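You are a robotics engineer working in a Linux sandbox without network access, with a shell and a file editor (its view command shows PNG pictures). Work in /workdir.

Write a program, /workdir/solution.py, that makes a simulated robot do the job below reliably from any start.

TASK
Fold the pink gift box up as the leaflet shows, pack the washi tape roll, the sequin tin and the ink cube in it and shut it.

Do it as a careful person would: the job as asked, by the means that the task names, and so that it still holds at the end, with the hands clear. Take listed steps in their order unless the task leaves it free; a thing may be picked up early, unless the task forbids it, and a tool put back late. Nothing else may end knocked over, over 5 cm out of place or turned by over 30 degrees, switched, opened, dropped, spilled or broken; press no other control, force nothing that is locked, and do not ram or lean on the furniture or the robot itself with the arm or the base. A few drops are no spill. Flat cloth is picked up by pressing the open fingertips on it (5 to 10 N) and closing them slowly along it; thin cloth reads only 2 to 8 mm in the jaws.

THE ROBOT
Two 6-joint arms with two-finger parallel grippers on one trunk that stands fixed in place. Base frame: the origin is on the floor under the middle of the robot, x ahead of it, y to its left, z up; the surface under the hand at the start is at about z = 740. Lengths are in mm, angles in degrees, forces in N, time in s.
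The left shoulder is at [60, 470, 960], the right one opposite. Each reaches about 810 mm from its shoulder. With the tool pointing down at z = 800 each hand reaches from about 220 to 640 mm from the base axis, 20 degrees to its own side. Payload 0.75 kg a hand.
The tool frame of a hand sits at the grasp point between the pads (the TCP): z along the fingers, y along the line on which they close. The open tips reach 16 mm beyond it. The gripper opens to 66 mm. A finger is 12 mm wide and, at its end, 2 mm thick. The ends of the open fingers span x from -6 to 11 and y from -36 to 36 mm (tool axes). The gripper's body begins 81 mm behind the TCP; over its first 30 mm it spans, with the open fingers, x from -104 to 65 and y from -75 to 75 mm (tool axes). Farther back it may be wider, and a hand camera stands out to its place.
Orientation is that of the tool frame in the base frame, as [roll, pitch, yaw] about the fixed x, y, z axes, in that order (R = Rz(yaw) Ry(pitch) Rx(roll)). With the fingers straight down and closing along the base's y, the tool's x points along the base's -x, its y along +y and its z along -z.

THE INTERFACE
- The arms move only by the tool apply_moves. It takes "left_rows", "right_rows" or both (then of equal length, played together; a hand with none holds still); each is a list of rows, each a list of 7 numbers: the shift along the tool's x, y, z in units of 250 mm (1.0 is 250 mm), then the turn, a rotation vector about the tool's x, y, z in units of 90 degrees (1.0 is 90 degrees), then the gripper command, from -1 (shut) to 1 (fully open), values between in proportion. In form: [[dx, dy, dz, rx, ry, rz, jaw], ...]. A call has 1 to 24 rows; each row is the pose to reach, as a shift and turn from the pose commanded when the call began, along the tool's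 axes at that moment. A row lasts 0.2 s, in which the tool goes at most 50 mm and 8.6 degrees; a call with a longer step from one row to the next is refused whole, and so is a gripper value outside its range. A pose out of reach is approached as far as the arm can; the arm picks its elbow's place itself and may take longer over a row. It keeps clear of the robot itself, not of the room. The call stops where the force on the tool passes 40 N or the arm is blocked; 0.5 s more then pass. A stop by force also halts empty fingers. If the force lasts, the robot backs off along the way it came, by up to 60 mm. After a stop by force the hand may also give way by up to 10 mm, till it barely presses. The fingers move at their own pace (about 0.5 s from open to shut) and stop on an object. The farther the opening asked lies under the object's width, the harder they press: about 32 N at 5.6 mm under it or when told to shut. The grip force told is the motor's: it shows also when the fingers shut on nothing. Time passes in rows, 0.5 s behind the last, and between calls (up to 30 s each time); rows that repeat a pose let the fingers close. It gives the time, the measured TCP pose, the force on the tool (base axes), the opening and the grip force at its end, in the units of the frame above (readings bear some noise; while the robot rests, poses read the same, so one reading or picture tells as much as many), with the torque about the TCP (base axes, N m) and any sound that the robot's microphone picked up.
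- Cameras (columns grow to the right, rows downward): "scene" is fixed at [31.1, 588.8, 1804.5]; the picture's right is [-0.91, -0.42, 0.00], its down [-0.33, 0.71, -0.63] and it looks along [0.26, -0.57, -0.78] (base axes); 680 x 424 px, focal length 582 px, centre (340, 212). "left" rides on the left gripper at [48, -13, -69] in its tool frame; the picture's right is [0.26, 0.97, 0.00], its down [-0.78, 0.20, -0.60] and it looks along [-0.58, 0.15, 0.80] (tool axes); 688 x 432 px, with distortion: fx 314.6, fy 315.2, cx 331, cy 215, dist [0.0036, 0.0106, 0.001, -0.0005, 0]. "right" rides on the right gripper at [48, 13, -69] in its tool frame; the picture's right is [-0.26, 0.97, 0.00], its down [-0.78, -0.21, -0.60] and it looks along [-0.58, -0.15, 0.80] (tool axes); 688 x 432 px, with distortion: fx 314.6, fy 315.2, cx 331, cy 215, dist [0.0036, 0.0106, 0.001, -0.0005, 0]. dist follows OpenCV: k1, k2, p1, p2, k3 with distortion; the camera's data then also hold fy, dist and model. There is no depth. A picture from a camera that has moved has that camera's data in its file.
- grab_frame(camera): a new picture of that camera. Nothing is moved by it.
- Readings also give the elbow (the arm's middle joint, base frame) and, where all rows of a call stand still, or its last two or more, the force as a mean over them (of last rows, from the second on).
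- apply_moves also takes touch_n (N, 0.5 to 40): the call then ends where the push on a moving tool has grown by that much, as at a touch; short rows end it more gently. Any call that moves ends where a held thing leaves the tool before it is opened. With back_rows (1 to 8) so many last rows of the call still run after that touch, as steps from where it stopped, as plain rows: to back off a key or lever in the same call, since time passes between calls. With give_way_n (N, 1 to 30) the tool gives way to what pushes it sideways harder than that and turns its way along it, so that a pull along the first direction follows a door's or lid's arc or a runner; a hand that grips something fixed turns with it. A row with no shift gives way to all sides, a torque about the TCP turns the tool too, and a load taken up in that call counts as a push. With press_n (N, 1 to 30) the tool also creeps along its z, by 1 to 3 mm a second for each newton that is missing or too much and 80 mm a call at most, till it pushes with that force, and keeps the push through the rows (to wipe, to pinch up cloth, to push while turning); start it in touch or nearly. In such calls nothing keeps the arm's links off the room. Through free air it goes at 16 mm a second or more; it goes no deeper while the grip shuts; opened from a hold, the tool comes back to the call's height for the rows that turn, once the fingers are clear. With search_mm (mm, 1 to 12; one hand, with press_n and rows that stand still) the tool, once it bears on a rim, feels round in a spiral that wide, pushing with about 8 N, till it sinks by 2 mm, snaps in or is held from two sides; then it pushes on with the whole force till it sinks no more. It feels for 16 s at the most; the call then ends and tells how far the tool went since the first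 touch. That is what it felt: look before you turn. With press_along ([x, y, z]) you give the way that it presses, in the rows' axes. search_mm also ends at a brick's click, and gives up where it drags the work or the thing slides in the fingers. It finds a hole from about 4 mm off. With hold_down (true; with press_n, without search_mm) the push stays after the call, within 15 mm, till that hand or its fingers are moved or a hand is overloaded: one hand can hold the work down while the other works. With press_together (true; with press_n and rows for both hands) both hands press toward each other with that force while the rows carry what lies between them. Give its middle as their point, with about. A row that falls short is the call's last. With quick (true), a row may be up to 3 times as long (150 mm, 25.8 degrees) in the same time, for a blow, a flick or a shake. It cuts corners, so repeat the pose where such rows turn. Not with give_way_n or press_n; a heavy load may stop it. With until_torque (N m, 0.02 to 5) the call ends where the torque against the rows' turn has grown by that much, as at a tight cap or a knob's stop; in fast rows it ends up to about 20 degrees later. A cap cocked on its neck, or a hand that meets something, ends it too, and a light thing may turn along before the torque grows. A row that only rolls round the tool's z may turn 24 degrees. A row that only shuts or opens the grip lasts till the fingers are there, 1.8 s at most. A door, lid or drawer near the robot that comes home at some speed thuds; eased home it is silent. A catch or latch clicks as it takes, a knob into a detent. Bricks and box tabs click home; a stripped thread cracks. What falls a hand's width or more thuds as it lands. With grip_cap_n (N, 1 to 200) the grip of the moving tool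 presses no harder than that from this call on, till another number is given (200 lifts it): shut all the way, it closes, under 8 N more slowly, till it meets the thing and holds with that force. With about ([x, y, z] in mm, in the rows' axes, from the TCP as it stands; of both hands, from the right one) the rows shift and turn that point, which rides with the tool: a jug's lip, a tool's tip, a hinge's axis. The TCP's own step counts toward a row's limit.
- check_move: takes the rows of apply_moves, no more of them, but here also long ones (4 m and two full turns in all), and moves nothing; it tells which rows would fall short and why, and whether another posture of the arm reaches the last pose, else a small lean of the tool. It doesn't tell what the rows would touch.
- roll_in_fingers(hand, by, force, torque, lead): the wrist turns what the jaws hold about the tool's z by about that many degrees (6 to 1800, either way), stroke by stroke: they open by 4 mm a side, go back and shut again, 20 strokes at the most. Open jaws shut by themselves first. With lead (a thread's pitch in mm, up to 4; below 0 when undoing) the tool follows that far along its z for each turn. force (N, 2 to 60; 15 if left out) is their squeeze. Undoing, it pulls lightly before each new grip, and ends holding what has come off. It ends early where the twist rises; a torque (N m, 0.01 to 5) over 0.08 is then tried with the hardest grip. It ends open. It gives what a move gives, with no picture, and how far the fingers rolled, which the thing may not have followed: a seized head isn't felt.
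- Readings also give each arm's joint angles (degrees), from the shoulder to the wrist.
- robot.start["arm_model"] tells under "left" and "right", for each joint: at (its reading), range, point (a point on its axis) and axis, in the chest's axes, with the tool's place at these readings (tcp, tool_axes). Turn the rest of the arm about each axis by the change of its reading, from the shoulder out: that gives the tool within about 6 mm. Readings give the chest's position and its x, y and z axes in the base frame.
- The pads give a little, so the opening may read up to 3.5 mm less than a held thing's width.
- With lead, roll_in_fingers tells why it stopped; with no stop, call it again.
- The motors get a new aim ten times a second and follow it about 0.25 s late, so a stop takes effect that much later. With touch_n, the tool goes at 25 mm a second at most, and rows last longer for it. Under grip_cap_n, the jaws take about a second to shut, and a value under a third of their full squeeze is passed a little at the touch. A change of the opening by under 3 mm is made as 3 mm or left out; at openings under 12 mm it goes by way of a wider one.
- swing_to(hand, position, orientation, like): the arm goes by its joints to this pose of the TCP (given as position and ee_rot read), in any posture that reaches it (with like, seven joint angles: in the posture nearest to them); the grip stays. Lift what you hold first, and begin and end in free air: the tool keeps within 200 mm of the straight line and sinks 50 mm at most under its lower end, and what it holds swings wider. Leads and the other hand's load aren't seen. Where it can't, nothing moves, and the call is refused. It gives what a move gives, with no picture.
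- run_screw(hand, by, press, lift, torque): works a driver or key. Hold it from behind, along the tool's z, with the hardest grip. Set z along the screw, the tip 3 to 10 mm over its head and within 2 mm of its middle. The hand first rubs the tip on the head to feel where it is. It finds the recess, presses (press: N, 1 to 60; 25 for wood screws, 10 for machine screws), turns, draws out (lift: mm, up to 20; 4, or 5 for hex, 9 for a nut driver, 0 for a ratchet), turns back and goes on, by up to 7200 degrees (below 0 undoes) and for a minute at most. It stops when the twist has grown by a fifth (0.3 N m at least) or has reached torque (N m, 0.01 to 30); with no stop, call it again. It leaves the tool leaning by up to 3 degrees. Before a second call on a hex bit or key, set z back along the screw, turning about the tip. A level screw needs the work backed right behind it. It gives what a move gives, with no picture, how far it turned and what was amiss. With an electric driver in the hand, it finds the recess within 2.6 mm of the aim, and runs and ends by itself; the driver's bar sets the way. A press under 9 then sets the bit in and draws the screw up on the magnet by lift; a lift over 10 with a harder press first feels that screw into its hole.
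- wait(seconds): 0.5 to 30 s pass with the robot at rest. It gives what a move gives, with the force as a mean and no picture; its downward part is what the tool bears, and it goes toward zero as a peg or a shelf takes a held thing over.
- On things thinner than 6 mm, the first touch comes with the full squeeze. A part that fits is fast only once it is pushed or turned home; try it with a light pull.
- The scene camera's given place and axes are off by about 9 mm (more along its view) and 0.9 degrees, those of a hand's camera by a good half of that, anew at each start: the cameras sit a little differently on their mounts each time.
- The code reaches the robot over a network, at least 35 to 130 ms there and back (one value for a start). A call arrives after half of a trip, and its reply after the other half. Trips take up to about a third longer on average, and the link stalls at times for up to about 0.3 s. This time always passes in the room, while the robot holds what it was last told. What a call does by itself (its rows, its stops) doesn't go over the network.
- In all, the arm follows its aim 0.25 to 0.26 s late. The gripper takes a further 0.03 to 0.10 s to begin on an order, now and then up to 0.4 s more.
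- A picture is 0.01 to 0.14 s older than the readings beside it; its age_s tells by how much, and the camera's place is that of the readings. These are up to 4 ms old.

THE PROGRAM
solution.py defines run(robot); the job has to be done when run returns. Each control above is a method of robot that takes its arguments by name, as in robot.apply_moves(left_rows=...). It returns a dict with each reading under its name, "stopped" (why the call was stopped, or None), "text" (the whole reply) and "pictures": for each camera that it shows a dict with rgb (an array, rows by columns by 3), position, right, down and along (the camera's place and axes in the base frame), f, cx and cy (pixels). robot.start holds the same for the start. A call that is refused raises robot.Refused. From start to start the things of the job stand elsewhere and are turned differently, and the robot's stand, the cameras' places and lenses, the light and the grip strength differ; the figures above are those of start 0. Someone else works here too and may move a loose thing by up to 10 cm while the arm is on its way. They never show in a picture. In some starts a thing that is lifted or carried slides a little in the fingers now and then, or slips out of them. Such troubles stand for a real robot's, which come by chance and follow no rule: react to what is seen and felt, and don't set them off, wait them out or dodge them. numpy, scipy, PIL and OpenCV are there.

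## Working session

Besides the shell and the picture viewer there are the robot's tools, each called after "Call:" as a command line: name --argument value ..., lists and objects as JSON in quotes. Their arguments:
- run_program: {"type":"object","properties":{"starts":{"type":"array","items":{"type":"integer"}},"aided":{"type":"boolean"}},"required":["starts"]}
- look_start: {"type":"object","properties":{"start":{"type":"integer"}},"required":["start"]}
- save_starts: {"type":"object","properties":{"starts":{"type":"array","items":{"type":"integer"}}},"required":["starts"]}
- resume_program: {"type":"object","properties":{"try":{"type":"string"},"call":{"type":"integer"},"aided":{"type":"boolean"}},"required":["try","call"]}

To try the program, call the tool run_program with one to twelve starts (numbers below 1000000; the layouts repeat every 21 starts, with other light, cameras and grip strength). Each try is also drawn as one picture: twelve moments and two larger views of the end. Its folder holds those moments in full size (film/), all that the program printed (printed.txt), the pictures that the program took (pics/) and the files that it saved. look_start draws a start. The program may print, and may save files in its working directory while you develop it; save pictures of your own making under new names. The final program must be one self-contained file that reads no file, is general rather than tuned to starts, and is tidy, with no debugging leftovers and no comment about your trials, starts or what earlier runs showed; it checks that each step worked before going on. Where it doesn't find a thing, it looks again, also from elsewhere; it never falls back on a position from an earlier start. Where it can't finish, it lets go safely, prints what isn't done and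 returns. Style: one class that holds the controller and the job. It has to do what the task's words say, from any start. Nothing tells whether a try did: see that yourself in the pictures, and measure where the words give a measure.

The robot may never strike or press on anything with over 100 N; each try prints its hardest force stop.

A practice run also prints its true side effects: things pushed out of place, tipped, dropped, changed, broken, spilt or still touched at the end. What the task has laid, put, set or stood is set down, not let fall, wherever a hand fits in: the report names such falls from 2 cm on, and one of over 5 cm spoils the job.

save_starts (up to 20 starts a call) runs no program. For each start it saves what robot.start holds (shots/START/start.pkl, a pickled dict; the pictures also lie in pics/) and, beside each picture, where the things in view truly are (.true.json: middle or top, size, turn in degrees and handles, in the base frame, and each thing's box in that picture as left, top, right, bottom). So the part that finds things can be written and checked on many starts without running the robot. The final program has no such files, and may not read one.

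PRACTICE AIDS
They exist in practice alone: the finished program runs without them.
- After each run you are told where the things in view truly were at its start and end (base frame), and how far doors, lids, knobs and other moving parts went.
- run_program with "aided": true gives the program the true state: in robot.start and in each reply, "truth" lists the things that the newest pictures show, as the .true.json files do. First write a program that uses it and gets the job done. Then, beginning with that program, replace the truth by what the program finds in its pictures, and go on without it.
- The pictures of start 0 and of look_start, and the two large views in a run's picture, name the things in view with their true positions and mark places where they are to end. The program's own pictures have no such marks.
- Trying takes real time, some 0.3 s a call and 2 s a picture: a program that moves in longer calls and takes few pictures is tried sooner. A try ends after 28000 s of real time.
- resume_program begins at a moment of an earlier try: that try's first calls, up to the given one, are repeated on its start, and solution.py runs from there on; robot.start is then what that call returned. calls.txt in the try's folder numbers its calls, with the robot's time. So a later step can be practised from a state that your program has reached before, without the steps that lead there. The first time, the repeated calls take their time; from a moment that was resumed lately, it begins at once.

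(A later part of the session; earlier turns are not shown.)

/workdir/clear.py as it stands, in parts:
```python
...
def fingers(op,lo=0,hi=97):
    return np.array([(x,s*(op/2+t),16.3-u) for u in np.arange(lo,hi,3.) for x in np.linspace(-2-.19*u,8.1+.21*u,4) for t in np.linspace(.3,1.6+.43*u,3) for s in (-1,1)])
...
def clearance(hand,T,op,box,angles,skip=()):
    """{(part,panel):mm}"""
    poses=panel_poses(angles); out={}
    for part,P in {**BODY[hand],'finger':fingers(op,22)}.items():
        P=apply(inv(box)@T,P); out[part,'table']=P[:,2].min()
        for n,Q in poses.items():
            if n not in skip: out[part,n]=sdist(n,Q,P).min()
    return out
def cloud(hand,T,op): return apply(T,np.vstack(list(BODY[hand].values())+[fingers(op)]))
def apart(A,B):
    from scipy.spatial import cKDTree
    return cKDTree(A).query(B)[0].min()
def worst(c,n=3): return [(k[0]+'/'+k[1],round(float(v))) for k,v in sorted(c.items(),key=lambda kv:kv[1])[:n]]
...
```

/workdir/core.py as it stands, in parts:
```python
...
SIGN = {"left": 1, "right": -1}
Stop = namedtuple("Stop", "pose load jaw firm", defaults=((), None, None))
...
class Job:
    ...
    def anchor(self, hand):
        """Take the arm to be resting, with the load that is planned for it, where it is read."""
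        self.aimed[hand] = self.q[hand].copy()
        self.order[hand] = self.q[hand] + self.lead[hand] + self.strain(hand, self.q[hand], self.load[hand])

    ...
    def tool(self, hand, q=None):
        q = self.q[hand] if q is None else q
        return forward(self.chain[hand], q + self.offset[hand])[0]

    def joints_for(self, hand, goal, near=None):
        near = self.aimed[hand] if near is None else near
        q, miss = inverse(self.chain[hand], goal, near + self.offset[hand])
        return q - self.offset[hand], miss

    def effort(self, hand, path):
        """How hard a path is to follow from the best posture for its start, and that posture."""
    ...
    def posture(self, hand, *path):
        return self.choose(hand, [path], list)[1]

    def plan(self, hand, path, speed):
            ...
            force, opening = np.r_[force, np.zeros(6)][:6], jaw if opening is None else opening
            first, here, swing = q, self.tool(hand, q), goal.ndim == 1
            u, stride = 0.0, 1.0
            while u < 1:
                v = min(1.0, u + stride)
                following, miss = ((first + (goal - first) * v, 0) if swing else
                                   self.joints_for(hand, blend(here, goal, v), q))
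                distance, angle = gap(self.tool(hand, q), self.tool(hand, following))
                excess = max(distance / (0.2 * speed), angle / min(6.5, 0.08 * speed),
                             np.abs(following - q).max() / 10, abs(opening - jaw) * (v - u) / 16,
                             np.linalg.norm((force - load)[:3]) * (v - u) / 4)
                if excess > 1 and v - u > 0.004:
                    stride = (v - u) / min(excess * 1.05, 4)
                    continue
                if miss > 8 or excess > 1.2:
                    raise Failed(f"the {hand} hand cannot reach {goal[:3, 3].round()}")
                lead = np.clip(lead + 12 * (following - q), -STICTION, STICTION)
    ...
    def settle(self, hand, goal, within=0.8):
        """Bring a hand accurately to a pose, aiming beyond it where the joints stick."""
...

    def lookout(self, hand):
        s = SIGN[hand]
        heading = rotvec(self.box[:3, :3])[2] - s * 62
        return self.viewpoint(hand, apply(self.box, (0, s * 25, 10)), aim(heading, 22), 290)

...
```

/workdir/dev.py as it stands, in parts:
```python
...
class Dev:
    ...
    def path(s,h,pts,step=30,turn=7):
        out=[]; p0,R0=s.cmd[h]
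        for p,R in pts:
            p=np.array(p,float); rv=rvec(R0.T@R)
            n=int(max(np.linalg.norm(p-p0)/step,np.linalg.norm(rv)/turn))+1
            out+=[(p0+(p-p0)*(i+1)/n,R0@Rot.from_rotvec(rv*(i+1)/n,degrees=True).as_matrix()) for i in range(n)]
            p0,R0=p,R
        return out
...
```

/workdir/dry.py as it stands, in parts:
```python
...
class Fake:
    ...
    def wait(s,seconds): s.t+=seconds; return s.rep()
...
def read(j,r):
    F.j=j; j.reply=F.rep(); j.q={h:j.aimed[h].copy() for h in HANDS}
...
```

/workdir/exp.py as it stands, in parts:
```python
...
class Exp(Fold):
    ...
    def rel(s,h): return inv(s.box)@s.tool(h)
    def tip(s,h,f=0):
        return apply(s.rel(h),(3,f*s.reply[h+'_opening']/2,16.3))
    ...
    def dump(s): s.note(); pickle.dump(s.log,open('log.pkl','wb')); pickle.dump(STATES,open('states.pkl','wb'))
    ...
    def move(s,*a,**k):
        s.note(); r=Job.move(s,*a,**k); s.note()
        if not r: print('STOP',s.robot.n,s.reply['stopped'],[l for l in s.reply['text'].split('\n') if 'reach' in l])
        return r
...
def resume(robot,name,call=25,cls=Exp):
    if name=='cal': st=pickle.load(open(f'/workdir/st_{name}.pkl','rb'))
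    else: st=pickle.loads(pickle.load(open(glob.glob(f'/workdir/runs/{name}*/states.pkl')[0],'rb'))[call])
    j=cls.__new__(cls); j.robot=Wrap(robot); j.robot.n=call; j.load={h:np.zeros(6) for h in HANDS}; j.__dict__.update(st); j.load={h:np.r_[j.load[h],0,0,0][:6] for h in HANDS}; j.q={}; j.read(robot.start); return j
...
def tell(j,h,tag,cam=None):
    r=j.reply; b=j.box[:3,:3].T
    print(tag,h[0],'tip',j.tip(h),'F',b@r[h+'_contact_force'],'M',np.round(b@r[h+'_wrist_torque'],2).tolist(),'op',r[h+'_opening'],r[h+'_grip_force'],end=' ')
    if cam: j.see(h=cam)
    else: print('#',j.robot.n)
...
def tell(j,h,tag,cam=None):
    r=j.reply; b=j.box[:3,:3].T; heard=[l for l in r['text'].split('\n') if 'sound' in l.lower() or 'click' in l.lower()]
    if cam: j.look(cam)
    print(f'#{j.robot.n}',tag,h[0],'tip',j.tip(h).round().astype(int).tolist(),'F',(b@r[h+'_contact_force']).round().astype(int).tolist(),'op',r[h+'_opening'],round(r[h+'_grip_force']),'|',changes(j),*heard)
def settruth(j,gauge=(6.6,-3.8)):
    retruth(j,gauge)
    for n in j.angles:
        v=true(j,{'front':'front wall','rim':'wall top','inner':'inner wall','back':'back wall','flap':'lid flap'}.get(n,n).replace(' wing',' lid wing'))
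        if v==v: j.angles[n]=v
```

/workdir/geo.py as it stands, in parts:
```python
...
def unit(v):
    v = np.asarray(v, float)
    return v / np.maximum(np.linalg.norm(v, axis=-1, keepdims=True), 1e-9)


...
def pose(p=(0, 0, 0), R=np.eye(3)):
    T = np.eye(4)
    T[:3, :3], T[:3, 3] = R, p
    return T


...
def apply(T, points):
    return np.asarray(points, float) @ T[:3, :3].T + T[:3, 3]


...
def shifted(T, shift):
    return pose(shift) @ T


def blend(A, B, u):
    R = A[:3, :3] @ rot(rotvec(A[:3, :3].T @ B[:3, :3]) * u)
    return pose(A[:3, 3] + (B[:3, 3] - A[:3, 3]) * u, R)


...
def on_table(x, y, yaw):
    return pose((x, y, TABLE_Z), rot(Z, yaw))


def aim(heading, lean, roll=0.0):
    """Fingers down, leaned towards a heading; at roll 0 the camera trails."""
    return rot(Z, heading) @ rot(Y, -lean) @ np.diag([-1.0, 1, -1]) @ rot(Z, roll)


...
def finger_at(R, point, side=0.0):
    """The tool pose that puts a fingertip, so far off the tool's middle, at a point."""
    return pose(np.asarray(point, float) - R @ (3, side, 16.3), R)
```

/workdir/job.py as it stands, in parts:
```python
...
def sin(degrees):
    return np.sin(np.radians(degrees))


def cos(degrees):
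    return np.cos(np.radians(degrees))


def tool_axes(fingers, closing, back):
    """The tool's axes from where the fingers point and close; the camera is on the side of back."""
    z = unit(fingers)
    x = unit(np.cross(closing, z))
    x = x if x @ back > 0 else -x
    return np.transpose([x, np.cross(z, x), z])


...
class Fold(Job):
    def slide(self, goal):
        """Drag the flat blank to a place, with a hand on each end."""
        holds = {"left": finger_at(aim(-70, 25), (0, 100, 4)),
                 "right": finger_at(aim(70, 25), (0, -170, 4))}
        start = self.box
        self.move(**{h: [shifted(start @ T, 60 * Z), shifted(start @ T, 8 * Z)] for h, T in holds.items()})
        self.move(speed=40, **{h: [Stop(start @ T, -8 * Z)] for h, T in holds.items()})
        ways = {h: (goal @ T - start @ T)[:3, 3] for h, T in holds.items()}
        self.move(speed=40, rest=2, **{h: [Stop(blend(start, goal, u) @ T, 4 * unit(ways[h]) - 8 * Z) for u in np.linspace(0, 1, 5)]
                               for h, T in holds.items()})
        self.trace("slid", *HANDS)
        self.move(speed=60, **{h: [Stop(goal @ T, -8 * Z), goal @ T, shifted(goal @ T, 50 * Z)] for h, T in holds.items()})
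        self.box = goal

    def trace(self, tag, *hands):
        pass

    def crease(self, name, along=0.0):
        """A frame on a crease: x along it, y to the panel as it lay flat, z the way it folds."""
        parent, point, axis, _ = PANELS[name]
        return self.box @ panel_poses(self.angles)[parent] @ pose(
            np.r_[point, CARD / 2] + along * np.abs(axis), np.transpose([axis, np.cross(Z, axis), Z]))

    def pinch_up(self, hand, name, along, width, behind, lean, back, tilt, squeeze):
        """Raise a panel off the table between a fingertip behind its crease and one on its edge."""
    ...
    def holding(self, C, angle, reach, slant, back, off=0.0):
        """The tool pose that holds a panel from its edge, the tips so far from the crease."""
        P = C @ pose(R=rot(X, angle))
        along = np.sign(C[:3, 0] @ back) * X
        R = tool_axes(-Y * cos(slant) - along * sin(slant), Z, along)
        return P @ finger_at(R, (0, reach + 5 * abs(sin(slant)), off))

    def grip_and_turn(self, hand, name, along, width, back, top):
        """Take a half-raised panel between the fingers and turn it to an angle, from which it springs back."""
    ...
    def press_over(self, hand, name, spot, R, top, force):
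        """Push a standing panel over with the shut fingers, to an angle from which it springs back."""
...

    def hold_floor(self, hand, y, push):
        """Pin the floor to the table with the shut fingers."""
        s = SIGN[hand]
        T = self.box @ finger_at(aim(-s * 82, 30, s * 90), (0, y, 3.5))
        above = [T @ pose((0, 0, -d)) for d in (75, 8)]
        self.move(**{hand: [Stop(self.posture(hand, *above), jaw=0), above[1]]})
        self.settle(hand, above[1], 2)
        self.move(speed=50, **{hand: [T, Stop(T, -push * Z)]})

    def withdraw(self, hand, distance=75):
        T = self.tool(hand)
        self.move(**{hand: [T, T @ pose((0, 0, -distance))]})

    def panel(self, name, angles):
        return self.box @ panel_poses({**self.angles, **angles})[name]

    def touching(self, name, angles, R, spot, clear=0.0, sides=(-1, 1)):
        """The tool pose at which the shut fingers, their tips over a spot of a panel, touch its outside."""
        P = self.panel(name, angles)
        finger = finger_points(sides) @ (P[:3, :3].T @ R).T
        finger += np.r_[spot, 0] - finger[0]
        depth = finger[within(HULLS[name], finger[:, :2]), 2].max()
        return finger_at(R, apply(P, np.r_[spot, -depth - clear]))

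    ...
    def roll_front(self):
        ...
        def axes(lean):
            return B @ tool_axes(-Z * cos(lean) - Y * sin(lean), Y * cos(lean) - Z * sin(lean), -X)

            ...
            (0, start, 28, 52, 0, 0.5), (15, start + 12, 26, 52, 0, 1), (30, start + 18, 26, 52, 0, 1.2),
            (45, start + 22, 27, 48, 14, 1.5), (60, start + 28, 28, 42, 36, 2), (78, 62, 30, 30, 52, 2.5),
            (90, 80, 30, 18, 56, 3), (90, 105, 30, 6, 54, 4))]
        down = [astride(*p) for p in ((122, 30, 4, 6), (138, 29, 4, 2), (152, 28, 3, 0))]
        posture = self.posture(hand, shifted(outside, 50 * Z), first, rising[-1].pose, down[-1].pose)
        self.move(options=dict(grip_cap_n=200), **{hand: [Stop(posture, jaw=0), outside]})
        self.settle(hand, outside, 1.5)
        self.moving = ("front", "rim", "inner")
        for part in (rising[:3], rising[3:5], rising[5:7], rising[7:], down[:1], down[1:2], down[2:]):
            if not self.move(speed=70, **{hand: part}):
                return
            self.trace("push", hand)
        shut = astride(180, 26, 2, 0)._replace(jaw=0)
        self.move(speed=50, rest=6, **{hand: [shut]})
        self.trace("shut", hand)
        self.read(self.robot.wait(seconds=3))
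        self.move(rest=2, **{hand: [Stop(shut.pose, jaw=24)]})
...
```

```bash
cd /workdir
python - <<'E'
s=open('job.py').read()
old=s[s.index("        for part in (rising[:3], rising[3:5]"):]
new='''        self.move(speed=70, **{hand: rising + down})
        self.trace("push", hand)

        def gripping(y, z):
            return self.box @ finger_at(axes(0) if 0 else B.T @ axes(0), (0, y, z))

        self.load[hand] = np.zeros(6)
        self.anchor(hand)
        self.move(speed=50, **{hand: [Stop(gripping(60, 20), jaw=31), gripping(60, 14)]})
        self.settle(hand, gripping(60, 12), 1.5)
        pin = self.tool("right")
        self.move(speed=50, rest=6, options=dict(grip_cap_n=25),
                  **{hand: [Stop(gripping(62, 12), jaw=26), Stop(gripping(66, 12), jaw=0)]})
        for push in (6, 12, 18):
            self.trace("shut", hand)
            if self.reply[hand + "_opening"] < 10.5:
                break
            self.move(speed=50, rest=3, left=[Stop(gripping(67, 12), B @ (0, push, 0))],
                      right=[Stop(pin, B @ (0, -0.7 * push, -22))])
        self.heard = ""
        self.move(speed=50, rest=6, options=dict(grip_cap_n=10), left=[Stop(gripping(68, 11), B @ (0, 4, -22))])
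        self.trace("down", hand)
        self.move(speed=50, left=[gripping(68, 8)], right=[Stop(pin, -18 * Z)])
        self.move(speed=80, options=dict(grip_cap_n=200), left=[Stop(gripping(66, 12), jaw=24), gripping(66, 58)])
        self.move(speed=80, left=[Stop(gripping(66, 56), jaw=0)])
        self.settle(hand, gripping(66, 54), 1.5)
        self.move(speed=50, rest=3, left=[gripping(66, 50), Stop(gripping(66, 49), -10 * Z)])
        self.trace("seated", hand)
        self.move(left=[gripping(66, 50), gripping(66, 90)])
        self.angles.update({"front": 90, "rim": 90, "inner": 90})
        self.moving = ()
'''
s=s.replace(old,new.replace("axes(0) if 0 else B.T @ axes(0)","B.T @ axes(0)"))
old=s[s.index("    def slide("):s.index("    def trace(")]
new='''    def bring(self, goal):
        """Drag the box to a place, with one hand on its floor and one on its lid."""
        holds = {"left": finger_at(aim(-82, 20, 90), (0, 0, 3.5)),
                 "right": finger_at(aim(82, 20, -90), (0, -190, 3.5))}
        start = self.box
        above = {h: [start @ T @ pose((0, 0, -d)) for d in (80, 8)] for h, T in holds.items()}
        self.move(**{h: [Stop(self.posture(h, *way, goal @ holds[h]), jaw=0), way[1]] for h, way in above.items()})
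        self.move(speed=40, rest=2, **{h: [Stop(start @ T, -9 * Z)] for h, T in holds.items()})
        holds = {h: pose(apply(inv(start), self.tool(h)[:3, 3]), T[:3, :3]) for h, T in holds.items()}
        for _ in range(4):
            ways = {h: (goal @ T - self.tool(h))[:3, 3] * (1, 1, 0) for h, T in holds.items()}
            self.trace("bring", *HANDS)
            if max(map(np.linalg.norm, ways.values())) < 2.5:
                break
            self.move(speed=40, rest=2, **{h: [Stop(blend(start, goal, u) @ T, 5 * unit(ways[h]) - 9 * Z)
                                               for u in np.linspace(0, 1, 5)] for h, T in holds.items()})
            start = goal
        ends = {h: self.tool(h) for h in HANDS}
        self.move(speed=80, **{h: [Stop(T, -9 * Z), T, T @ pose((0, 0, -80))] for h, T in ends.items()})
        self.box = goal

'''
s=s.replace(old,new)
old=s[s.index("    def hold_floor("):s.index("        above = [T @ pose((0, 0, -d)) for d in (75, 8)]")]
new='''    def hold_floor(self, hand, y, push, x=0.0, lean=30):
        """Pin the floor, or the lid while it lies flat, to the table with the shut fingers."""
        s = SIGN[hand]
        T = self.box @ finger_at(aim(-s * 82, lean, s * 90), (x, y, 3.5))
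'''
s=s.replace(old,new)
open('job.py','w').write(s)
E
cat > solution.py <<'E'
import sys; sys.path.insert(0,'/workdir')
from exp import *
def run(robot):
    j=resume(robot,'059',316)
    try: go(j)
    finally: j.dump()
def go(j):
    fake=j.robot.start.get('fake')
    def peek(h):
        j.move(**{h:[Stop(j.posture(h,j.lookout(h)),jaw=66)]}); tell(j,h,'peek',h); settruth(j)
    j.moving=(); j.angles.update(front=90,rim=90,inner=90)
    loud=lambda t,*hs:[tell(j,k,t,k) for k in hs]
    j.trace=lambda t,*hs:print(t,[j.tip(h).round().tolist() for h in hs])
    j.bring(on_table(413,58,2)); peek('left'); peek('right')
    h='right'
    j.trace=lambda t,*hs: t in('up','turned','top') and loud(t,*hs)
    for name,along,width,back in (('flap',0,35,X),):
        j.moving=(name,)
        for k in range(4):
            a=j.angles[name]
            ok=j.pinch_up(h,name,along,width,7,0,j.box[:3,:3]@back,*((20,8) if a<3.5 else (58-a,12))); print(ok,end=' '); peek(h)
            if j.angles[name]>19: break
        else: return
        j.grip_and_turn(h,name,along,width,j.box[:3,:3]@back,120); peek(h)
E
python dry.py
```

```text
FAILED the right hand cannot reach [ 425. -228.  789.] 
! bring:48 l [('finger/front', 0), ('finger/rim', 0), ('finger/inner', 0), ('finger/near front ear', 0)]
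! bring:52 l [('finger/front', 0), ('finger/rim', 0), ('finger/inner', 0), ('finger/near front ear', 0)]
! pose [ 424.9 -227.6  788.6] z [-0.3, 0.35, -0.89] wrist d 459 [  22.    37.8   92.7 -148.6  -61.9    0.3]
! pose [ 424.1 -206.2  777.6] z [-0.3, 0.35, -0.89] wrist d 467 [  24.5   40.3   90.4 -147.8  -60.8    2. ]
! pose [ 422.9 -172.1  775.2] z [-0.28, -0.49, -0.83] wrist d 576 [  43.3   62.6   47.8   -7.8  103.  -133. ]
! limits [[-172.0, -101.0, 19.0, -172.0, -102.0, -172.0], [172.0, 67.0, 175.0, 172.0, 123.0, 172.0]]
```

```bash
cd /workdir && python - <<'E'
s=open('solution.py').read()
s=s.replace("(('flap',0,35,X),)","(('flap',0,35,-X),('near wing',-195,37,-Y),('far wing',-195,37,-Y))")
s=s.replace("120); peek(h)","""120); peek(h)
        if name=='flap':
            j.hold_floor('left',-125,20,0,30)
            j.press_over(h,name,(0,-277),j.box[:3,:3]@aim(8,30,90),168,7)
        else:
            s=1 if name[0]=='f' else -1
            j.hold_floor('left',-125,20,0,30)
            j.press_over(h,name,(s*106,-195),j.box[:3,:3]@aim(82,30,-90),156,7)
        j.withdraw('left'); peek('left'); peek(h)""")
open('solution.py','w').write(s)
E
python dry.py
```

```text
! bring:48 l [('finger/front', 0), ('finger/rim', 0), ('finger/inner', 0), ('finger/near front ear', 0)]
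! bring:52 l [('finger/front', 0), ('finger/rim', 0), ('finger/inner', 0), ('finger/near front ear', 0)]
! flap slant 17 [ 28.8  23.7 121.   50.1  15.3 -14.2]
! press_over:151 r [('hand/hand', 4)]
ROW TOO LONG right 42.22945805688347 8.625760012115345
! near wing slant 17 [ 56.4  20.2 127.7 -50.2   9.6  11.7]
! press_over:151 r [('body/', 7), ('hand/hand', 22)]
! far wing slant 31 [ 22.9  66.4  38.5  38.7  85.4 -69.1]
! grip_and_turn:131 r [('elbow/', 38)]
! press_over:151 r [('hand/hand', 15)]
dry ok 334
```

```bash
cd /workdir && sed -i 's/angle \/ min(6.5, 0.08 \* speed)/angle \/ min(6.0, 0.08 * speed)/' core.py && python - <<'E'
s=open('solution.py').read()
s=s.replace("aim(8,30,90),168","aim(8,30,-90),168")
s=s.replace("""            j.hold_floor('left',-125,20,0,30)
            j.press_over(h,name,(s*106,-195),j.box[:3,:3]@aim(82,30,-90),156,7)""","""            j.hold_floor('left',-150,22,-s*15,30)
            j.press_over(h,name,(s*106,-180),j.box[:3,:3]@aim(82,40,-90*s),156,7)""")
open('solution.py','w').write(s)
E
python dry.py
```

```text
! bring:48 l [('finger/front', 0), ('finger/rim', 0), ('finger/inner', 0), ('finger/near front ear', 0)]
! bring:52 l [('finger/front', 0), ('finger/rim', 0), ('finger/inner', 0), ('finger/near front ear', 0)]
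! flap slant 17 [ 28.8  23.7 121.   50.1  15.3 -14.2]
! press_over:154 r [('hand/hand', 19)]
! press_over:154 r [('hand/hand', 16)]
! press_over:160 r [('hand/hand', 16)]
! near wing slant 17 [ 56.4  20.2 127.7 -50.2   9.6  11.7]
! hold_floor:168 l [('hand/hand', 5)]
! hold_floor:170 l [('hand/hand', 13)]
! press_over:151 r [('hand/hand', 10)]
! far wing slant 31 [ 22.9  66.4  38.5  38.7  85.4 -69.1]
! grip_and_turn:131 r [('elbow/', 38)]
! hold_floor:168 l [('hand/hand', 9)]
! hold_floor:170 l [('hand/hand', 12)]
! press_over:151 r [('hand/hand', 1)]
dry ok 329
```

```bash
cd /workdir && python - <<'E'
s=open('core.py').read()
s=s.replace('''    def lookout(self, hand):
        s = SIGN[hand]''','''    focus = {"left": 25, "right": -25}

    def lookout(self, hand):
        s = SIGN[hand]''').replace("apply(self.box, (0, s * 25, 10))","apply(self.box, (0, self.focus[hand], 10))")
open('core.py','w').write(s)
s=open('solution.py').read()
s=s.replace("    j.bring(","    j.focus=dict(left=0,right=-170)\n    j.bring(").replace("j.hold_floor('left',-125,20,0,30)","j.hold_floor('left',-105,20,0,30)")
open('solution.py','w').write(s)
E
python dry.py
```

```text
! bring:48 l [('finger/front', 0), ('finger/rim', 0), ('finger/inner', 0), ('finger/near front ear', 0)]
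! bring:52 l [('finger/front', 0), ('finger/rim', 0), ('finger/inner', 0), ('finger/near front ear', 0)]
! flap slant 17 [ 28.8  23.7 121.   50.1  15.3 -14.2]
! press_over:154 r [('hand/hand', 24)]
! press_over:160 r [('hand/hand', 24)]
! near wing slant 17 [ 56.4  20.2 127.7 -50.2   9.6  11.7]
! far wing slant 31 [ 22.9  66.4  38.5  38.7  85.4 -69.1]
! grip_and_turn:131 r [('elbow/', 38)]
dry ok 331
```

Call:
resume_program --try "059_start3" --call 316 --aided true

```text
start 3: the program crashed; ended at 871 s after 148 calls; force stops 0; side effects: none; picture: runs/060_start3/film.png
truly, at the start (base frame, mm): pink gift box middle [416.0, 35.0, 741.0], turned 179.0 degrees; washi tape roll middle [380.0, -333.0, 750.0], turned -89.0 degrees; pink gift box inside top [416.0, 33.0, 743.0], turned 179.0 degrees; sequin tin middle [453.0, -317.0, 750.0], turned -84.0 degrees; ink cube middle [537.0, -336.0, 750.0], turned -82.0 degrees; pink gift box right side middle [312.0, 37.0, 741.0], turned to 0.0 degrees (shut 90.0, open 0.0); price board middle [409.0, -487.0, 777.0], turned -90.0 degrees; ball nut middle [329.0, -455.0, 752.0], turned -90.0 degrees; pink gift box right front ear middle [314.0, 134.0, 741.0], turned to -0.0 degrees (shut 90.0, open 0.0); pink gift box lid flap middle [411.0, -233.0, 741.0], turned to 0.0 degrees (shut 90.0, open 0.0); pink gift box front wall middle [418.0, 129.0, 741.0], turned to -0.0 degrees (shut 90.0, open 0.0); pink gift box right back ear middle [310.0, -57.0, 741.0], turned to 0.0 degrees (shut 90.0, open 0.0); header sign middle [489.0, -487.0, 779.0], turned -90.0 degrees; pink gift box wall top middle [419.0, 155.0, 741.0], turned to -0.0 degrees (shut 90.0, open 0.0); pink gift box back wall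 middle [414.0, -59.0, 741.0], turned to -0.0 degrees (shut 90.0, open 0.0); stand post middle [574.0, -452.0, 835.0], turned -90.0 degrees
truly, at the end (base frame, mm): pink gift box middle [418.0, 85.0, 742.0], turned -175.0 degrees; washi tape roll middle [380.0, -333.0, 750.0], turned -89.0 degrees; pink gift box inside top [418.0, 83.0, 743.0], turned -175.0 degrees; sequin tin middle [453.0, -317.0, 750.0], turned -84.0 degrees; ink cube middle [537.0, -336.0, 750.0], turned -82.0 degrees; pink gift box wall top middle [413.0, 153.0, 786.0], turned to 93.7 degrees (shut 90.0, open 0.0); pink gift box lid flap middle [438.0, -162.0, 759.0], turned to 98.3 degrees (shut 90.0, open 0.0); pink gift box front wall middle [413.0, 156.0, 764.0], turned to 89.4 degrees (shut 90.0, open 0.0); pink gift box inner wall middle [413.0, 149.0, 764.0], turned to 85.4 degrees (shut 90.0, open 0.0); pink gift box right lid wing middle [354.0, -107.0, 758.0], turned to 83.6 degrees (shut 90.0, open 0.0); pink gift box right side middle [338.0, 78.0, 764.0], turned to 91.5 degrees (shut 90.0, open 0.0); pink gift box lid middle [433.0, -98.0, 742.0], turned to 0.0 degrees (shut 90.0, open 0.0); pink gift box right back ear middle [368.0, 14.0, 763.0], turned to 94.2 degrees (shut 90.0, open 0.0); pink gift box left side middle [499.0, 91.0, 764.0], turned to 90.3 degrees (shut 90.0, open 0.0); pink gift box left lid wing middle [527.0, -93.0, 742.0], turned to 1.1 degrees (shut 90.0, open 0.0); pink gift box back wall middle [426.0, -9.0, 742.0], turned to -0.0 degrees (shut 90.0, open 0.0)
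truly, parts that move: pink gift box right side turns from 90 (shut) to 0 (open) degrees: 0 at the start, 0 to 91.6 on the way, 91.5 at the end; pink gift box right front ear turns from 90 (shut) to 0 (open) degrees: -0 at the start, -0 to -0 on the way, -0 at the end; pink gift box lid flap turns from 90 (shut) to 0 (open) degrees: 0 at the start, 0 to 172 on the way, 98.3 at the end; pink gift box front wall turns from 90 (shut) to 0 (open) degrees: -0 at the start, -0 to 90.6 on the way, 89.4 at the end; pink gift box right back ear turns from 90 (shut) to 0 (open) degrees: 0 at the start, 0 to 94.4 on the way, 94.2 at the end; pink gift box wall top turns from 90 (shut) to 0 (open) degrees: -0 at the start, -0 to 94 on the way, 93.7 at the end; pink gift box back wall turns from 90 (shut) to 0 (open) degrees: -0 at the start, -0.2 to 0.2 on the way, -0 at the end; pink gift box inner wall turns from 90 (shut) to 0 (open) degrees: 110.3 at the start, 85.1 to 110.3 on the way, 85.4 at the end
, 0)
True #374 peek r tip [-72, -272, 161] F [4, 4, -1] op 65.8 0 | FLAP=25 box(413, 78, 1, 0)
! flap slant 17 [ 31.   25.  119.1  45.7  14.3  -6.9]
#378 turned r tip [0, -237, 22] F [-5, -6, 9] op 2.2 20 | FLAP=120 box(407, 79, 2, 0)
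#381 peek r tip [-74, -271, 159] F [4, 4, -1] op 66.1 0 | FLAP=65 box(410, 76, 1, 0)
#396 top r tip [3, -225, 10] F [-4, -4, 1] op 0.0 16 | FLAP=167 box(411, 75, 1, 0)
#401 peek l tip [-74, 102, 161] F [3, -4, -1] op 66.1 0 | FLAP=98
#403 peek r tip [-74, -274, 158] F [4, 3, -2] op 66.1 0 | 
#413 up r tip [-93, -195, 7] F [-4, -4, 21] op 41.7 8 | nW=19 box(409, 75, 1, 0)
True #418 peek r tip [-73, -271, 159] F [6, 3, -1] op 66.1 0 | nW=7 box(413, 79, 4, 0)
#424 up r tip [-95, -195, 7] F [-6, -6, 19] op 41.7 11 | nW=25 box(411, 78, 4, 0)
#426 up r tip [-93, -195, 12] F [-6, -6, 24] op 40.0 11 | nW=41
#428 up r tip [-89, -192, 15] F [-12, -9, 27] op 36.4 10 | nW=55 box(416, 81, 3, 0)
True #433 peek r tip [-74, -271, 161] F [5, 3, -1] op 66.1 0 | nW=27 box(419, 84, 5, 0)
! near wing slant 17 [ 54.   23.3 121.9 -29.    9.7 -14.3]
#437 turned r tip [-66, -195, 20] F [-6, -4, 8] op 2.0 20 | nW=120 box(421, 86, 5, 0)
#440 peek r tip [-73, -270, 160] F [1, 1, -4] op 65.5 0 | nW=65 box(419, 84, 5, 0)
#457 top r tip [-46, -186, 20] F [-1, 2, -2] op 0.0 15 | nW=153
#462 peek l tip [-71, 101, 161] F [4, -4, -1] op 66.1 0 | nW=84 box(418, 85, 5, 0)
#464 peek r tip [-73, -272, 158] F [2, 2, -3] op 66.1 0 | 
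Traceback (most recent call last):
  File "solution.py", line 5, in run
    try: go(j)
         ~~^^^
  File "solution.py", line 22, in go
    ok=j.pinch_up(h,name,along,width,7,0,j.box[:3,:3]@back,*((20,8) if a<3.5 else (58-a,12))); print(ok,end=' '); peek(h)
  File "/workdir/job.py", line 84, in pinch_up
    self.move(**{hand: [Stop(self.posture(hand, at(-1, 2, 60), at(0), at(tilt)), jaw=wide + 4), at(-1, 2, 7)]})
                             ~~~~~~~~~~~~^^^^^^^^^^^^^^^^^^^^^^^^^^^^^^^^^^^^^^
  File "/workdir/core.py", line 101, in posture
    return self.choose(hand, [path], list)[1]
           ~~~~~~~~~~~^^^^^^^^^^^^^^^^^^^^
  File "/workdir/core.py", line 97, in choose
    raise Failed(f"the {hand} hand cannot reach {path_for(choices[0])[0][:3, 3].round()}")
core.Failed: the right hand cannot reach [ 536. -102.  818.]
```

```bash
cd /workdir
cat >> job.py <<'E'

    def lift_lid(self, top):
        """Take the lid by its near wing and raise it about the back wall's crease."""
        hand, R = "right", tool_axes(Y * sin(40) - Z * cos(40), X, -Y)

        def held(angle, out=0.0):
            lid = self.panel("lid", {"back": angle, "lid": 0})
            return lid @ finger_at(R, (-77.1, -180, 16)) @ pose((0, 0, -out))

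        self.move(**{hand: [Stop(self.posture(hand, held(0, 70), held(0), held(top)), jaw=26), held(0)]})
        self.settle(hand, held(0), 1.5)
        self.move(rest=3, options=dict(grip_cap_n=200), **{hand: [Stop(held(0), jaw=0)]})
        self.trace("gripped", hand)
        self.move(speed=90, **{hand: [held(a) for a in np.linspace(0, top, 8)]})
        self.trace("lifted", hand)
        self.read(self.robot.wait(seconds=4))
        self.angles["back"] = rest = 0.655 * (top - 11)
        self.move(speed=90, **{hand: [held(a) for a in np.linspace(top, rest, 4)]
                               + [Stop(held(rest), jaw=26), held(rest, 70)]})

    def hold_rim(self, push):
        """Pin the box to the table by the top of its front wall."""
        T = self.box @ finger_at(aim(-90, 40, 90), (0, 69, 49))
        above = [shifted(T, d * Z) for d in (60, 6)]
        self.move(left=[Stop(self.posture("left", *above), jaw=0), above[1]])
        self.settle("left", above[1], 1)
        self.move(speed=40, left=[T, Stop(T, -push * Z)])

    def pushing_lid(self, back, lid, reach, clear=0.0):
        """The tool pose at which the shut fingers touch the lid's outside, so far from its crease."""
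        lean = np.interp(back + lid, (40, 70, 120, 180), (72, 66, 50, 30))
        return self.touching("lid", {"back": back, "lid": lid}, self.box[:3, :3] @ aim(85, lean), (0, -116.6 - reach), clear)

    def raise_back(self):
        hand, start = "right", self.angles["back"]
        way = [self.pushing_lid(*p) for p in ((start, 0, 112), (50, 8, 108), (65, 20, 105), (78, 30, 100), (90, 42, 95))]
        first = self.pushing_lid(start, 0, 112, 18)
        outside = first @ pose((0, 0, -45))
        self.move(**{hand: [Stop(self.posture(hand, outside, first, *way), jaw=0), first]})
        for T in way:
            self.move(speed=80, **{hand: [T]})
            self.trace("back", hand)
        self.read(self.robot.wait(seconds=4))
        self.angles.update(back=52, lid=20)
        self.move(speed=90, **{hand: [way[3], self.pushing_lid(52, 20, 105), self.pushing_lid(52, 20, 105, 20)]})

    def shut_lid(self):
        hand, back, lid = "right", self.angles["back"], self.angles["lid"]
        way = [self.pushing_lid(b, a, 95) for b, a in ((back, lid), (72, 32), (88, 45), (89, 58), (89, 68), (89, 75), (89, 80), (90, 85), (90, 90))]
        first = self.pushing_lid(back, lid, 95, 20)
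        self.move(**{hand: [Stop(self.posture(hand, first, *way), jaw=0)]})
        for T in way:
            self.move(speed=60, **{hand: [T]})
            self.trace("lid", hand)
        self.move(speed=60, rest=5, **{hand: [Stop(way[-1], -8 * Z)]})
        self.trace("lid", hand)
        self.read(self.robot.wait(seconds=5))
        self.move(speed=60, **{hand: [way[-1], shifted(way[-1], 50 * Z)]})
        self.trace("lid", hand)
        self.angles.update(back=90, lid=90)
E
cat > solution.py <<'E'
import sys; sys.path.insert(0,'/workdir')
from exp import *
def run(robot):
    j=resume(robot,'060',464)
    try: go(j)
    finally: j.dump()
def go(j):
    fake=j.robot.start.get('fake')
    def peek(h):
        j.move(**{h:[Stop(j.posture(h,j.lookout(h)),jaw=66)]}); tell(j,h,'peek',h); settruth(j)
    loud=lambda t,*hs:[tell(j,k,t,k) for k in hs]
    j.trace=lambda t,*hs:0
    j.bring(on_table(402,45,0)); peek('left'); peek('right')
    h='right'
    for name,along,width,back in (('far wing',-195,37,-Y),):
        j.moving=(name,)
        for k in range(4):
            a=j.angles[name]
            ok=j.pinch_up(h,name,along,width,7,0,j.box[:3,:3]@back,*((20,8) if a<3.5 else (58-a,12))); print(ok,end=' '); peek(h)
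            if j.angles[name]>19: break
        else: return
        j.grip_and_turn(h,name,along,width,j.box[:3,:3]@back,120); peek(h)
        s=1
        j.hold_floor('left',-150,22,-s*15,30)
        j.press_over(h,name,(s*106,-180),j.box[:3,:3]@aim(82,40,-90*s),159,7)
        j.withdraw('left'); peek('left'); peek(h)
    j.trace=loud
    j.moving=('back','lid','near wing','far wing','flap')
    j.hold_floor('left',0,15,0,25)
    j.lift_lid(66); tell(j,h,'rest',h); settruth(j)
    j.raise_back(); tell(j,h,'rest',h)
    j.withdraw('left'); peek('left')
E
python dry.py
```

```text
! bring:48 r [('finger/flap', 0)]
! bring:52 r [('finger/flap', 0)]
! far wing slant 17 [ 26.1  64.3  39.1  26.8  89.7 -63.3]
! grip_and_turn:131 r [('elbow/', 39)]
! lift_lid:307 r [('hand/hand', 4)]
! lift_lid:311 r [('hand/hand', 4)]
! raise_back:334 r [('hand/hand', 1)]
! raise_back:338 r [('hand/hand', 18)]
dry ok 181
```

```bash
cd /workdir && cat > t1.py <<'E'
from exp import *
import clear
st=pickle.loads(pickle.load(open('runs/060_start3/states.pkl','rb'))[463]); j=Exp.__new__(Exp); j.__dict__.update(st)
j.box=on_table(405,48,0); j.angles.update({'far wing':88,'near wing':88,'flap':100})
for ly,lx,ll,lr in ((0,0,25,90),(0,40,30,90),(0,40,30,-90),(5,-30,30,90)):
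  L=j.box@finger_at(aim(-82,ll,lr),(lx,ly,3.5)); print('left',ly,lx,ll,lr,clear.worst(clear.clearance('left',L,0,j.box,j.angles),2),j.effort('left',[L])[1])
  C=clear.cloud('left',L,0)
  for back in (-Y,Y):
    R=tool_axes(Y*sin(40)-Z*cos(40),X,back)
    P=[j.panel('lid',{'back':a,'lid':0})@finger_at(R,(-77.1,-180,16)) for a in (0,33,66)]
    print('  lift',back[1],round(clear.apart(C,clear.cloud('right',P[-1],3))),j.effort('right',P)[1])
  for roll in (0,90,-90):
    out=[];P=[]
    for b,a,r in ((36,0,112),(65,20,105),(90,42,95),(90,65,95),(90,90,95)):
        lean=np.interp(b+a,(40,70,120,180),(72,66,52,35)); ang={**j.angles,'back':b,'lid':a}
        T=j.touching('lid',ang,j.box[:3,:3]@aim(85,lean,roll),(0,-116.6-r)); P.append(T)
        c=clear.clearance('right',T,0,j.box,ang); c={k:v for k,v in c.items() if k[0]!='finger'}
        out.append((round(clear.apart(C,clear.cloud('right',T,0))),clear.worst(c,1)[0]))
    print('  push',roll,out[:3] if ly or lx else out,*j.effort('right',P))
E
python t1.py
```

```text
left 0 0 25 90 [('finger/rim', 7), ('finger/inner', 8)] [  45.    42.1   90.4   29.6   32.6 -151. ]
  lift -1.0 4 [  36.8   29.6  123.7   92.    31.6 -135.2]
  lift 1.0 25 [ 36.2  30.  124.2  93.1  31.9  42.8]
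  push 0 [(192, ('rail/near wing', 51)), (100, ('rail/near wing', 67)), (1, ('cam/lid', 80)), (1, ('cam/lid', 61)), (0, ('cam/lid', 35))] 500.0371050682263 [ 18.8  35.  120.5 -73.7 -63.1  25.4]
  push 90 [(192, ('cam/near wing', 47)), (98, ('cam/near wing', 52)), (4, ('cam/lid', 78)), (1, ('cam/lid', 76)), (1, ('rail/lid', 50))] 487.11123019332103 [ 18.5  35.6 119.8 105.9  64.6 -64.5]
  push -90 [(192, ('d405/near wing', 51)), (98, ('d405/near wing', 65)), (4, ('cam/lid', 84)), (1, ('cam/lid', 72)), (1, ('rail/lid', 50))] 484.3510970770425 [ 18.9  35.2 121.  -73.2 -63.2 -65.5]
left 0 40 30 90 [('finger/rim', 1), ('finger/inner', 2)] [  40.4   45.6   85.3   38.5   33.8 -162.2]
  lift -1.0 5 [  36.8   29.6  123.7   92.    31.6 -135.2]
  lift 1.0 49 [ 36.2  30.  124.2  93.1  31.9  42.8]
  push 0 [(200, ('rail/near wing', 51)), (107, ('rail/near wing', 67)), (13, ('cam/lid', 80))] 500.0371050682263 [ 18.8  35.  120.5 -73.7 -63.1  25.4]
  push 90 [(201, ('cam/near wing', 47)), (106, ('cam/near wing', 52)), (11, ('cam/lid', 78))] 487.11123019332103 [ 18.5  35.6 119.8 105.9  64.6 -64.5]
  push -90 [(201, ('d405/near wing', 51)), (106, ('d405/near wing', 65)), (11, ('cam/lid', 84))] 484.3510970770425 [ 18.9  35.2 121.  -73.2 -63.2 -65.5]
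left 0 40 30 -90 [('finger/rim', 1), ('finger/inner', 2)] [39.9 46.2 84.  38.1 34.7 17.9]
  lift -1.0 42 [  36.8   29.6  123.7   92.    31.6 -135.2]
  lift 1.0 55 [ 36.2  30.  124.2  93.1  31.9  42.8]
  push 0 [(199, ('rail/near wing', 51)), (106, ('rail/near wing', 67)), (10, ('cam/lid', 80))] 500.0371050682263 [ 18.8  35.  120.5 -73.7 -63.1  25.4]
  push 90 [(200, ('cam/near wing', 47)), (105, ('cam/near wing', 52)), (8, ('cam/lid', 78))] 487.11123019332103 [ 18.5  35.6 119.8 105.9  64.6 -64.5]
  push -90 [(200, ('d405/near wing', 51)), (105, ('d405/near wing', 65)), (8, ('cam/lid', 84))] 484.3510970770425 [ 18.9  35.2 121.  -73.2 -63.2 -65.5]
left 5 -30 30 90 [('finger/rim', 0), ('finger/inner', 0)] [  46.    38.3  101.    48.2   25.  -168.6]
  lift -1.0 4 [  36.8   29.6  123.7   92.    31.6 -135.2]
  lift 1.0 31 [ 36.2  30.  124.2  93.1  31.9  42.8]
  push 0 [(211, ('rail/near wing', 51)), (117, ('rail/near wing', 67)), (18, ('cam/lid', 80))] 500.0371050682263 [ 18.8  35.  120.5 -73.7 -63.1  25.4]
  push 90 [(210, ('cam/near wing', 47)), (116, ('cam/near wing', 52)), (19, ('cam/lid', 78))] 487.11123019332103 [ 18.5  35.6 119.8 105.9  64.6 -64.5]
  push -90 [(210, ('d405/near wing', 51)), (116, ('d405/near wing', 65)), (19, ('cam/lid', 84))] 484.3510970770425 [ 18.9  35.2 121.  -73.2 -63.2 -65.5]
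```

```bash
cd /workdir && sed -i 's/T = self.box @ finger_at(aim(-90, 40, 90), (0, 69, 49))/T = self.box @ finger_at(aim(-90, 40, -90), (0, 69, 49))/; s/(72, 66, 50, 30))/(72, 66, 52, 35))/; s/aim(85, lean), (0, -116.6 - reach), clear)/aim(85, lean, 0), (0, -116.6 - reach), clear)/' job.py && python - <<'E'
s=open('solution.py').read()
s=s.replace("j.hold_floor('left',0,15,0,25)","j.hold_rim(20)").replace("    j.withdraw('left'); peek('left')\n","")
s=s.replace("    j.raise_back(); tell(j,h,'rest',h)\n","    j.raise_back(); tell(j,h,'rest',h); settruth(j)\n    j.shut_lid(); j.withdraw('left'); j.focus=dict(left=25,right=-25); peek('left'); peek(h); j.read(j.robot.wait(seconds=20)); peek(h)\n")
open('solution.py','w').write(s)
E
tail -12 solution.py; python dry.py
```

```text
        else: return
        j.grip_and_turn(h,name,along,width,j.box[:3,:3]@back,120); peek(h)
        s=1
        j.hold_floor('left',-150,22,-s*15,30)
        j.press_over(h,name,(s*106,-180),j.box[:3,:3]@aim(82,40,-90*s),159,7)
        j.withdraw('left'); peek('left'); peek(h)
    j.trace=loud
    j.moving=('back','lid','near wing','far wing','flap')
    j.hold_rim(20)
    j.lift_lid(66); tell(j,h,'rest',h); settruth(j)
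    j.raise_back(); tell(j,h,'rest',h); settruth(j)
    j.shut_lid(); j.withdraw('left'); j.focus=dict(left=25,right=-25); peek('left'); peek(h); j.read(j.robot.wait(seconds=20)); peek(h)
! bring:48 r [('finger/flap', 0)]
! bring:52 r [('finger/flap', 0)]
! far wing slant 17 [ 26.1  64.3  39.1  26.8  89.7 -63.3]
! grip_and_turn:131 r [('elbow/', 39)]
dry ok 223
```

Call:
resume_program --try "060_start3" --call 464 --aided true

```text
start 3: the program crashed; ended at 964 s after 38 calls; force stops 0; side effects: gift box left dust is still touched; picture: runs/061_start3/film.png
truly, at the start (base frame, mm): pink gift box middle [416.0, 35.0, 741.0], turned 179.0 degrees; washi tape roll middle [380.0, -333.0, 750.0], turned -89.0 degrees; pink gift box inside top [416.0, 33.0, 743.0], turned 179.0 degrees; sequin tin middle [453.0, -317.0, 750.0], turned -84.0 degrees; ink cube middle [537.0, -336.0, 750.0], turned -82.0 degrees; pink gift box right side middle [312.0, 37.0, 741.0], turned to 0.0 degrees (shut 90.0, open 0.0); price board middle [409.0, -487.0, 777.0], turned -90.0 degrees; ball nut middle [329.0, -455.0, 752.0], turned -90.0 degrees; pink gift box right front ear middle [314.0, 134.0, 741.0], turned to -0.0 degrees (shut 90.0, open 0.0); pink gift box lid flap middle [411.0, -233.0, 741.0], turned to 0.0 degrees (shut 90.0, open 0.0); pink gift box front wall middle [418.0, 129.0, 741.0], turned to -0.0 degrees (shut 90.0, open 0.0); pink gift box right back ear middle [310.0, -57.0, 741.0], turned to 0.0 degrees (shut 90.0, open 0.0); header sign middle [489.0, -487.0, 779.0], turned -90.0 degrees; pink gift box wall top middle [419.0, 155.0, 741.0], turned to -0.0 degrees (shut 90.0, open 0.0); pink gift box back wall middle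 [414.0, -59.0, 741.0], turned to -0.0 degrees (shut 90.0, open 0.0); stand post middle [574.0, -452.0, 835.0], turned -90.0 degrees
truly, at the end (base frame, mm): pink gift box middle [378.0, 47.0, 742.0], turned 178.0 degrees; washi tape roll middle [380.0, -333.0, 750.0], turned -89.0 degrees; pink gift box inside top [378.0, 45.0, 743.0], turned 178.0 degrees; sequin tin middle [453.0, -317.0, 750.0], turned -84.0 degrees; ink cube middle [537.0, -336.0, 750.0], turned -82.0 degrees; pink gift box left lid wing middle [458.0, -143.0, 755.0], turned to 49.4 degrees (shut 90.0, open 0.0); pink gift box lid middle [370.0, -136.0, 742.0], turned to -0.0 degrees (shut 90.0, open 0.0); pink gift box lid flap middle [368.0, -200.0, 760.0], turned to 98.2 degrees (shut 90.0, open 0.0); pink gift box left back ear middle [431.0, -22.0, 764.0], turned to 92.7 degrees (shut 90.0, open 0.0); pink gift box back wall middle [374.0, -47.0, 742.0], turned to -0.0 degrees (shut 90.0, open 0.0); pink gift box wall top middle [380.0, 115.0, 787.0], turned to 93.6 degrees (shut 90.0, open 0.0); pink gift box front wall middle [381.0, 119.0, 765.0], turned to 89.4 degrees (shut 90.0, open 0.0); pink gift box inner wall middle [380.0, 112.0, 764.0], turned to 85.5 degrees (shut 90.0, open 0.0); pink gift box right lid wing middle [291.0, -136.0, 758.0], turned to 83.6 degrees (shut 90.0, open 0.0); pink gift box right side middle [297.0, 50.0, 764.0], turned to 91.5 degrees (shut 90.0, open 0.0); pink gift box left side middle [459.0, 44.0, 765.0], turned to 90.2 degrees (shut 90.0, open 0.0)
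truly, parts that move: pink gift box right side turns from 90 (shut) to 0 (open) degrees: 0 at the start, 0 to 91.6 on the way, 91.5 at the end; pink gift box right front ear turns from 90 (shut) to 0 (open) degrees: -0 at the start, -0 to -0 on the way, -0 at the end; pink gift box lid flap turns from 90 (shut) to 0 (open) degrees: 0 at the start, 0 to 172 on the way, 98.2 at the end; pink gift box front wall turns from 90 (shut) to 0 (open) degrees: -0 at the start, -0 to 89.4 on the way, 89.4 at the end; pink gift box right back ear turns from 90 (shut) to 0 (open) degrees: 0 at the start, 0 to 94.4 on the way, 94.1 at the end; pink gift box wall top turns from 90 (shut) to 0 (open) degrees: -0 at the start, -0 to 93.9 on the way, 93.6 at the end; pink gift box back wall turns from 90 (shut) to 0 (open) degrees: -0 at the start, -0.2 to -0 on the way, -0 at the end; pink gift box inner wall turns from 90 (shut) to 0 (open) degrees: 85.1 at the start, 85.1 to 85.5 on the way, 85.5 at the end
#471 peek l tip [-73, 103, 159] F [5, -4, -2] op 65.5 0 | FLAP=98 nW=84 RIM=94 FW=89 IN=85 nBE=94 nS=92 fBE=93 box(397, 48, -1, 0)
#473 peek r tip [-72, -273, 160] F [5, 2, -2] op 66.1 0 | fS=90
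True #487 peek r tip [-74, -272, 162] F [5, 3, -1] op 65.8 0 | fW=6 box(400, 49, -3, 0)
True #500 peek r tip [-73, -272, 161] F [4, 4, 0] op 65.5 0 | fW=25 box(397, 49, -5, 0)
! far wing slant 24 [ 23.5  54.2  61.6  34.7  74.8 -68.2]
Traceback (most recent call last):
  File "solution.py", line 5, in run
    try: go(j)
         ~~^^^
  File "solution.py", line 22, in go
    j.grip_and_turn(h,name,along,width,j.box[:3,:3]@back,120); peek(h)
    ~~~~~~~~~~~~~~~^^^^^^^^^^^^^^^^^^^^^^^^^^^^^^^^^^^^^^^^^^
  File "/workdir/job.py", line 135, in grip_and_turn
    self.move(speed=110, rest=8, **{hand: [Stop(held(slant, a), -2 * Z) for a in np.linspace(steep, top, 6)]})
    ~~~~~~~~~^^^^^^^^^^^^^^^^^^^^^^^^^^^^^^^^^^^^^^^^^^^^^^^^^^^^^^^^^^^^^^^^^^^^^^^^^^^^^^^^^^^^^^^^^^^^^^^^^
  File "/workdir/exp.py", line 21, in move
    s.note(); r=Job.move(s,*a,**k); s.note()
                ~~~~~~~~^^^^^^^^^^
  File "/workdir/core.py", line 146, in move
    plans = {hand: self.plan(hand, path, speed) for hand, path in paths.items()}
                   ~~~~~~~~~^^^^^^^^^^^^^^^^^^^
  File "/workdir/core.py", line 127, in plan
    raise Failed(f"the {hand} hand cannot reach {goal[:3, 3].round()}")
core.Failed: the right hand cannot reach [ 442. -158.  778.]
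```

```bash
cd /workdir && tail -6 runs/061_start3/calls.txt; cat > t1.py <<'E'
from exp import *
S=pickle.load(open('runs/061_start3/states.pkl','rb'))
for n in (500,501,502):
    if n in S:
        st=pickle.loads(S[n]); j=Exp.__new__(Exp); j.__dict__.update(st); j.q=j.aimed
        T=j.rel('right'); print(n,j.aimed['right'],j.order['right'],apply(T,(3,0,16.3)),T[:3,2].round(2).tolist(),j.jaw,j.box[:3,3],j.angles['far wing'])
C=j.crease('far wing',-195)
q=j.aimed['right']
for a in (68,80,90,100,110,120):
    T=j.holding(C,a,27,24,j.box[:3,:3]@-Y); q,m=j.joints_for('right',T,q); print(a,q,m,T[:3,3])
E
python t1.py
```

```text
497 953.4 s apply_moves
498 955.8 s apply_moves
499 958.2 s apply_moves
500 958.3 s grab_frame
501 961.4 s apply_moves
502 963.6 s apply_moves
500 [ 39.4  -5.6 128.3  13.9  37.3 -27.4] [ 39.5  -6.4 128.8  14.1  37.1 -27.2] [ -60.1 -273.8  161.3] [0.17, 0.34, -0.92] {'left': 66.0, 'right': 66.0} [403.6  45.2 740. ] 24.7
501 [ 23.7  55.4  64.3  36.   71.5 -70.2] [ 23.9  56.2  64.7  36.2  71.3 -70.4] [ 102.3 -195.     9.3] [-0.34, 0.41, -0.84] {'left': 66.0, 'right': np.float64(34.66494161744634)} [403.6  45.2 740. ] 24.7
502 [ 25.1  51.3  70.   35.6  69.9 -69.6] [ 25.2  50.5  70.4  35.8  69.7 -69.8] [  83.1 -194.3   20.4] [-0.35, 0.4, -0.85] {'left': 66.0, 'right': np.float64(0.0)} [403.6  45.2 740. ] 24.7
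68 [ 24.7  50.8  69.4  35.8  70.6 -69.9] 9.689289830584248e-05 [ 479.9 -161.1  783.4]
80 [ 27.3  42.5  83.2  34.1  54.3 -74.3] 1.5039689741104865e-05 [ 470.9 -160.3  786. ]
90 [ 30.   37.1  93.2  33.3  40.4 -77.2] 1.3462628670728032e-05 [ 463.1 -159.7  786.6]
100 [ 33.   33.2 102.   32.9  26.1 -79.5] 2.179596815985821e-05 [ 455.3 -159.   786. ]
110 [ 36.5  30.9 109.6  33.2  11.4 -81.6] 6.71134667122646e-05 [ 447.7 -158.3  783.9]
120 [ 40.1  30.5 115.8  31.8  -3.8 -81.4] 0.006855725477396218 [ 440.6 -157.7  780.6]
```

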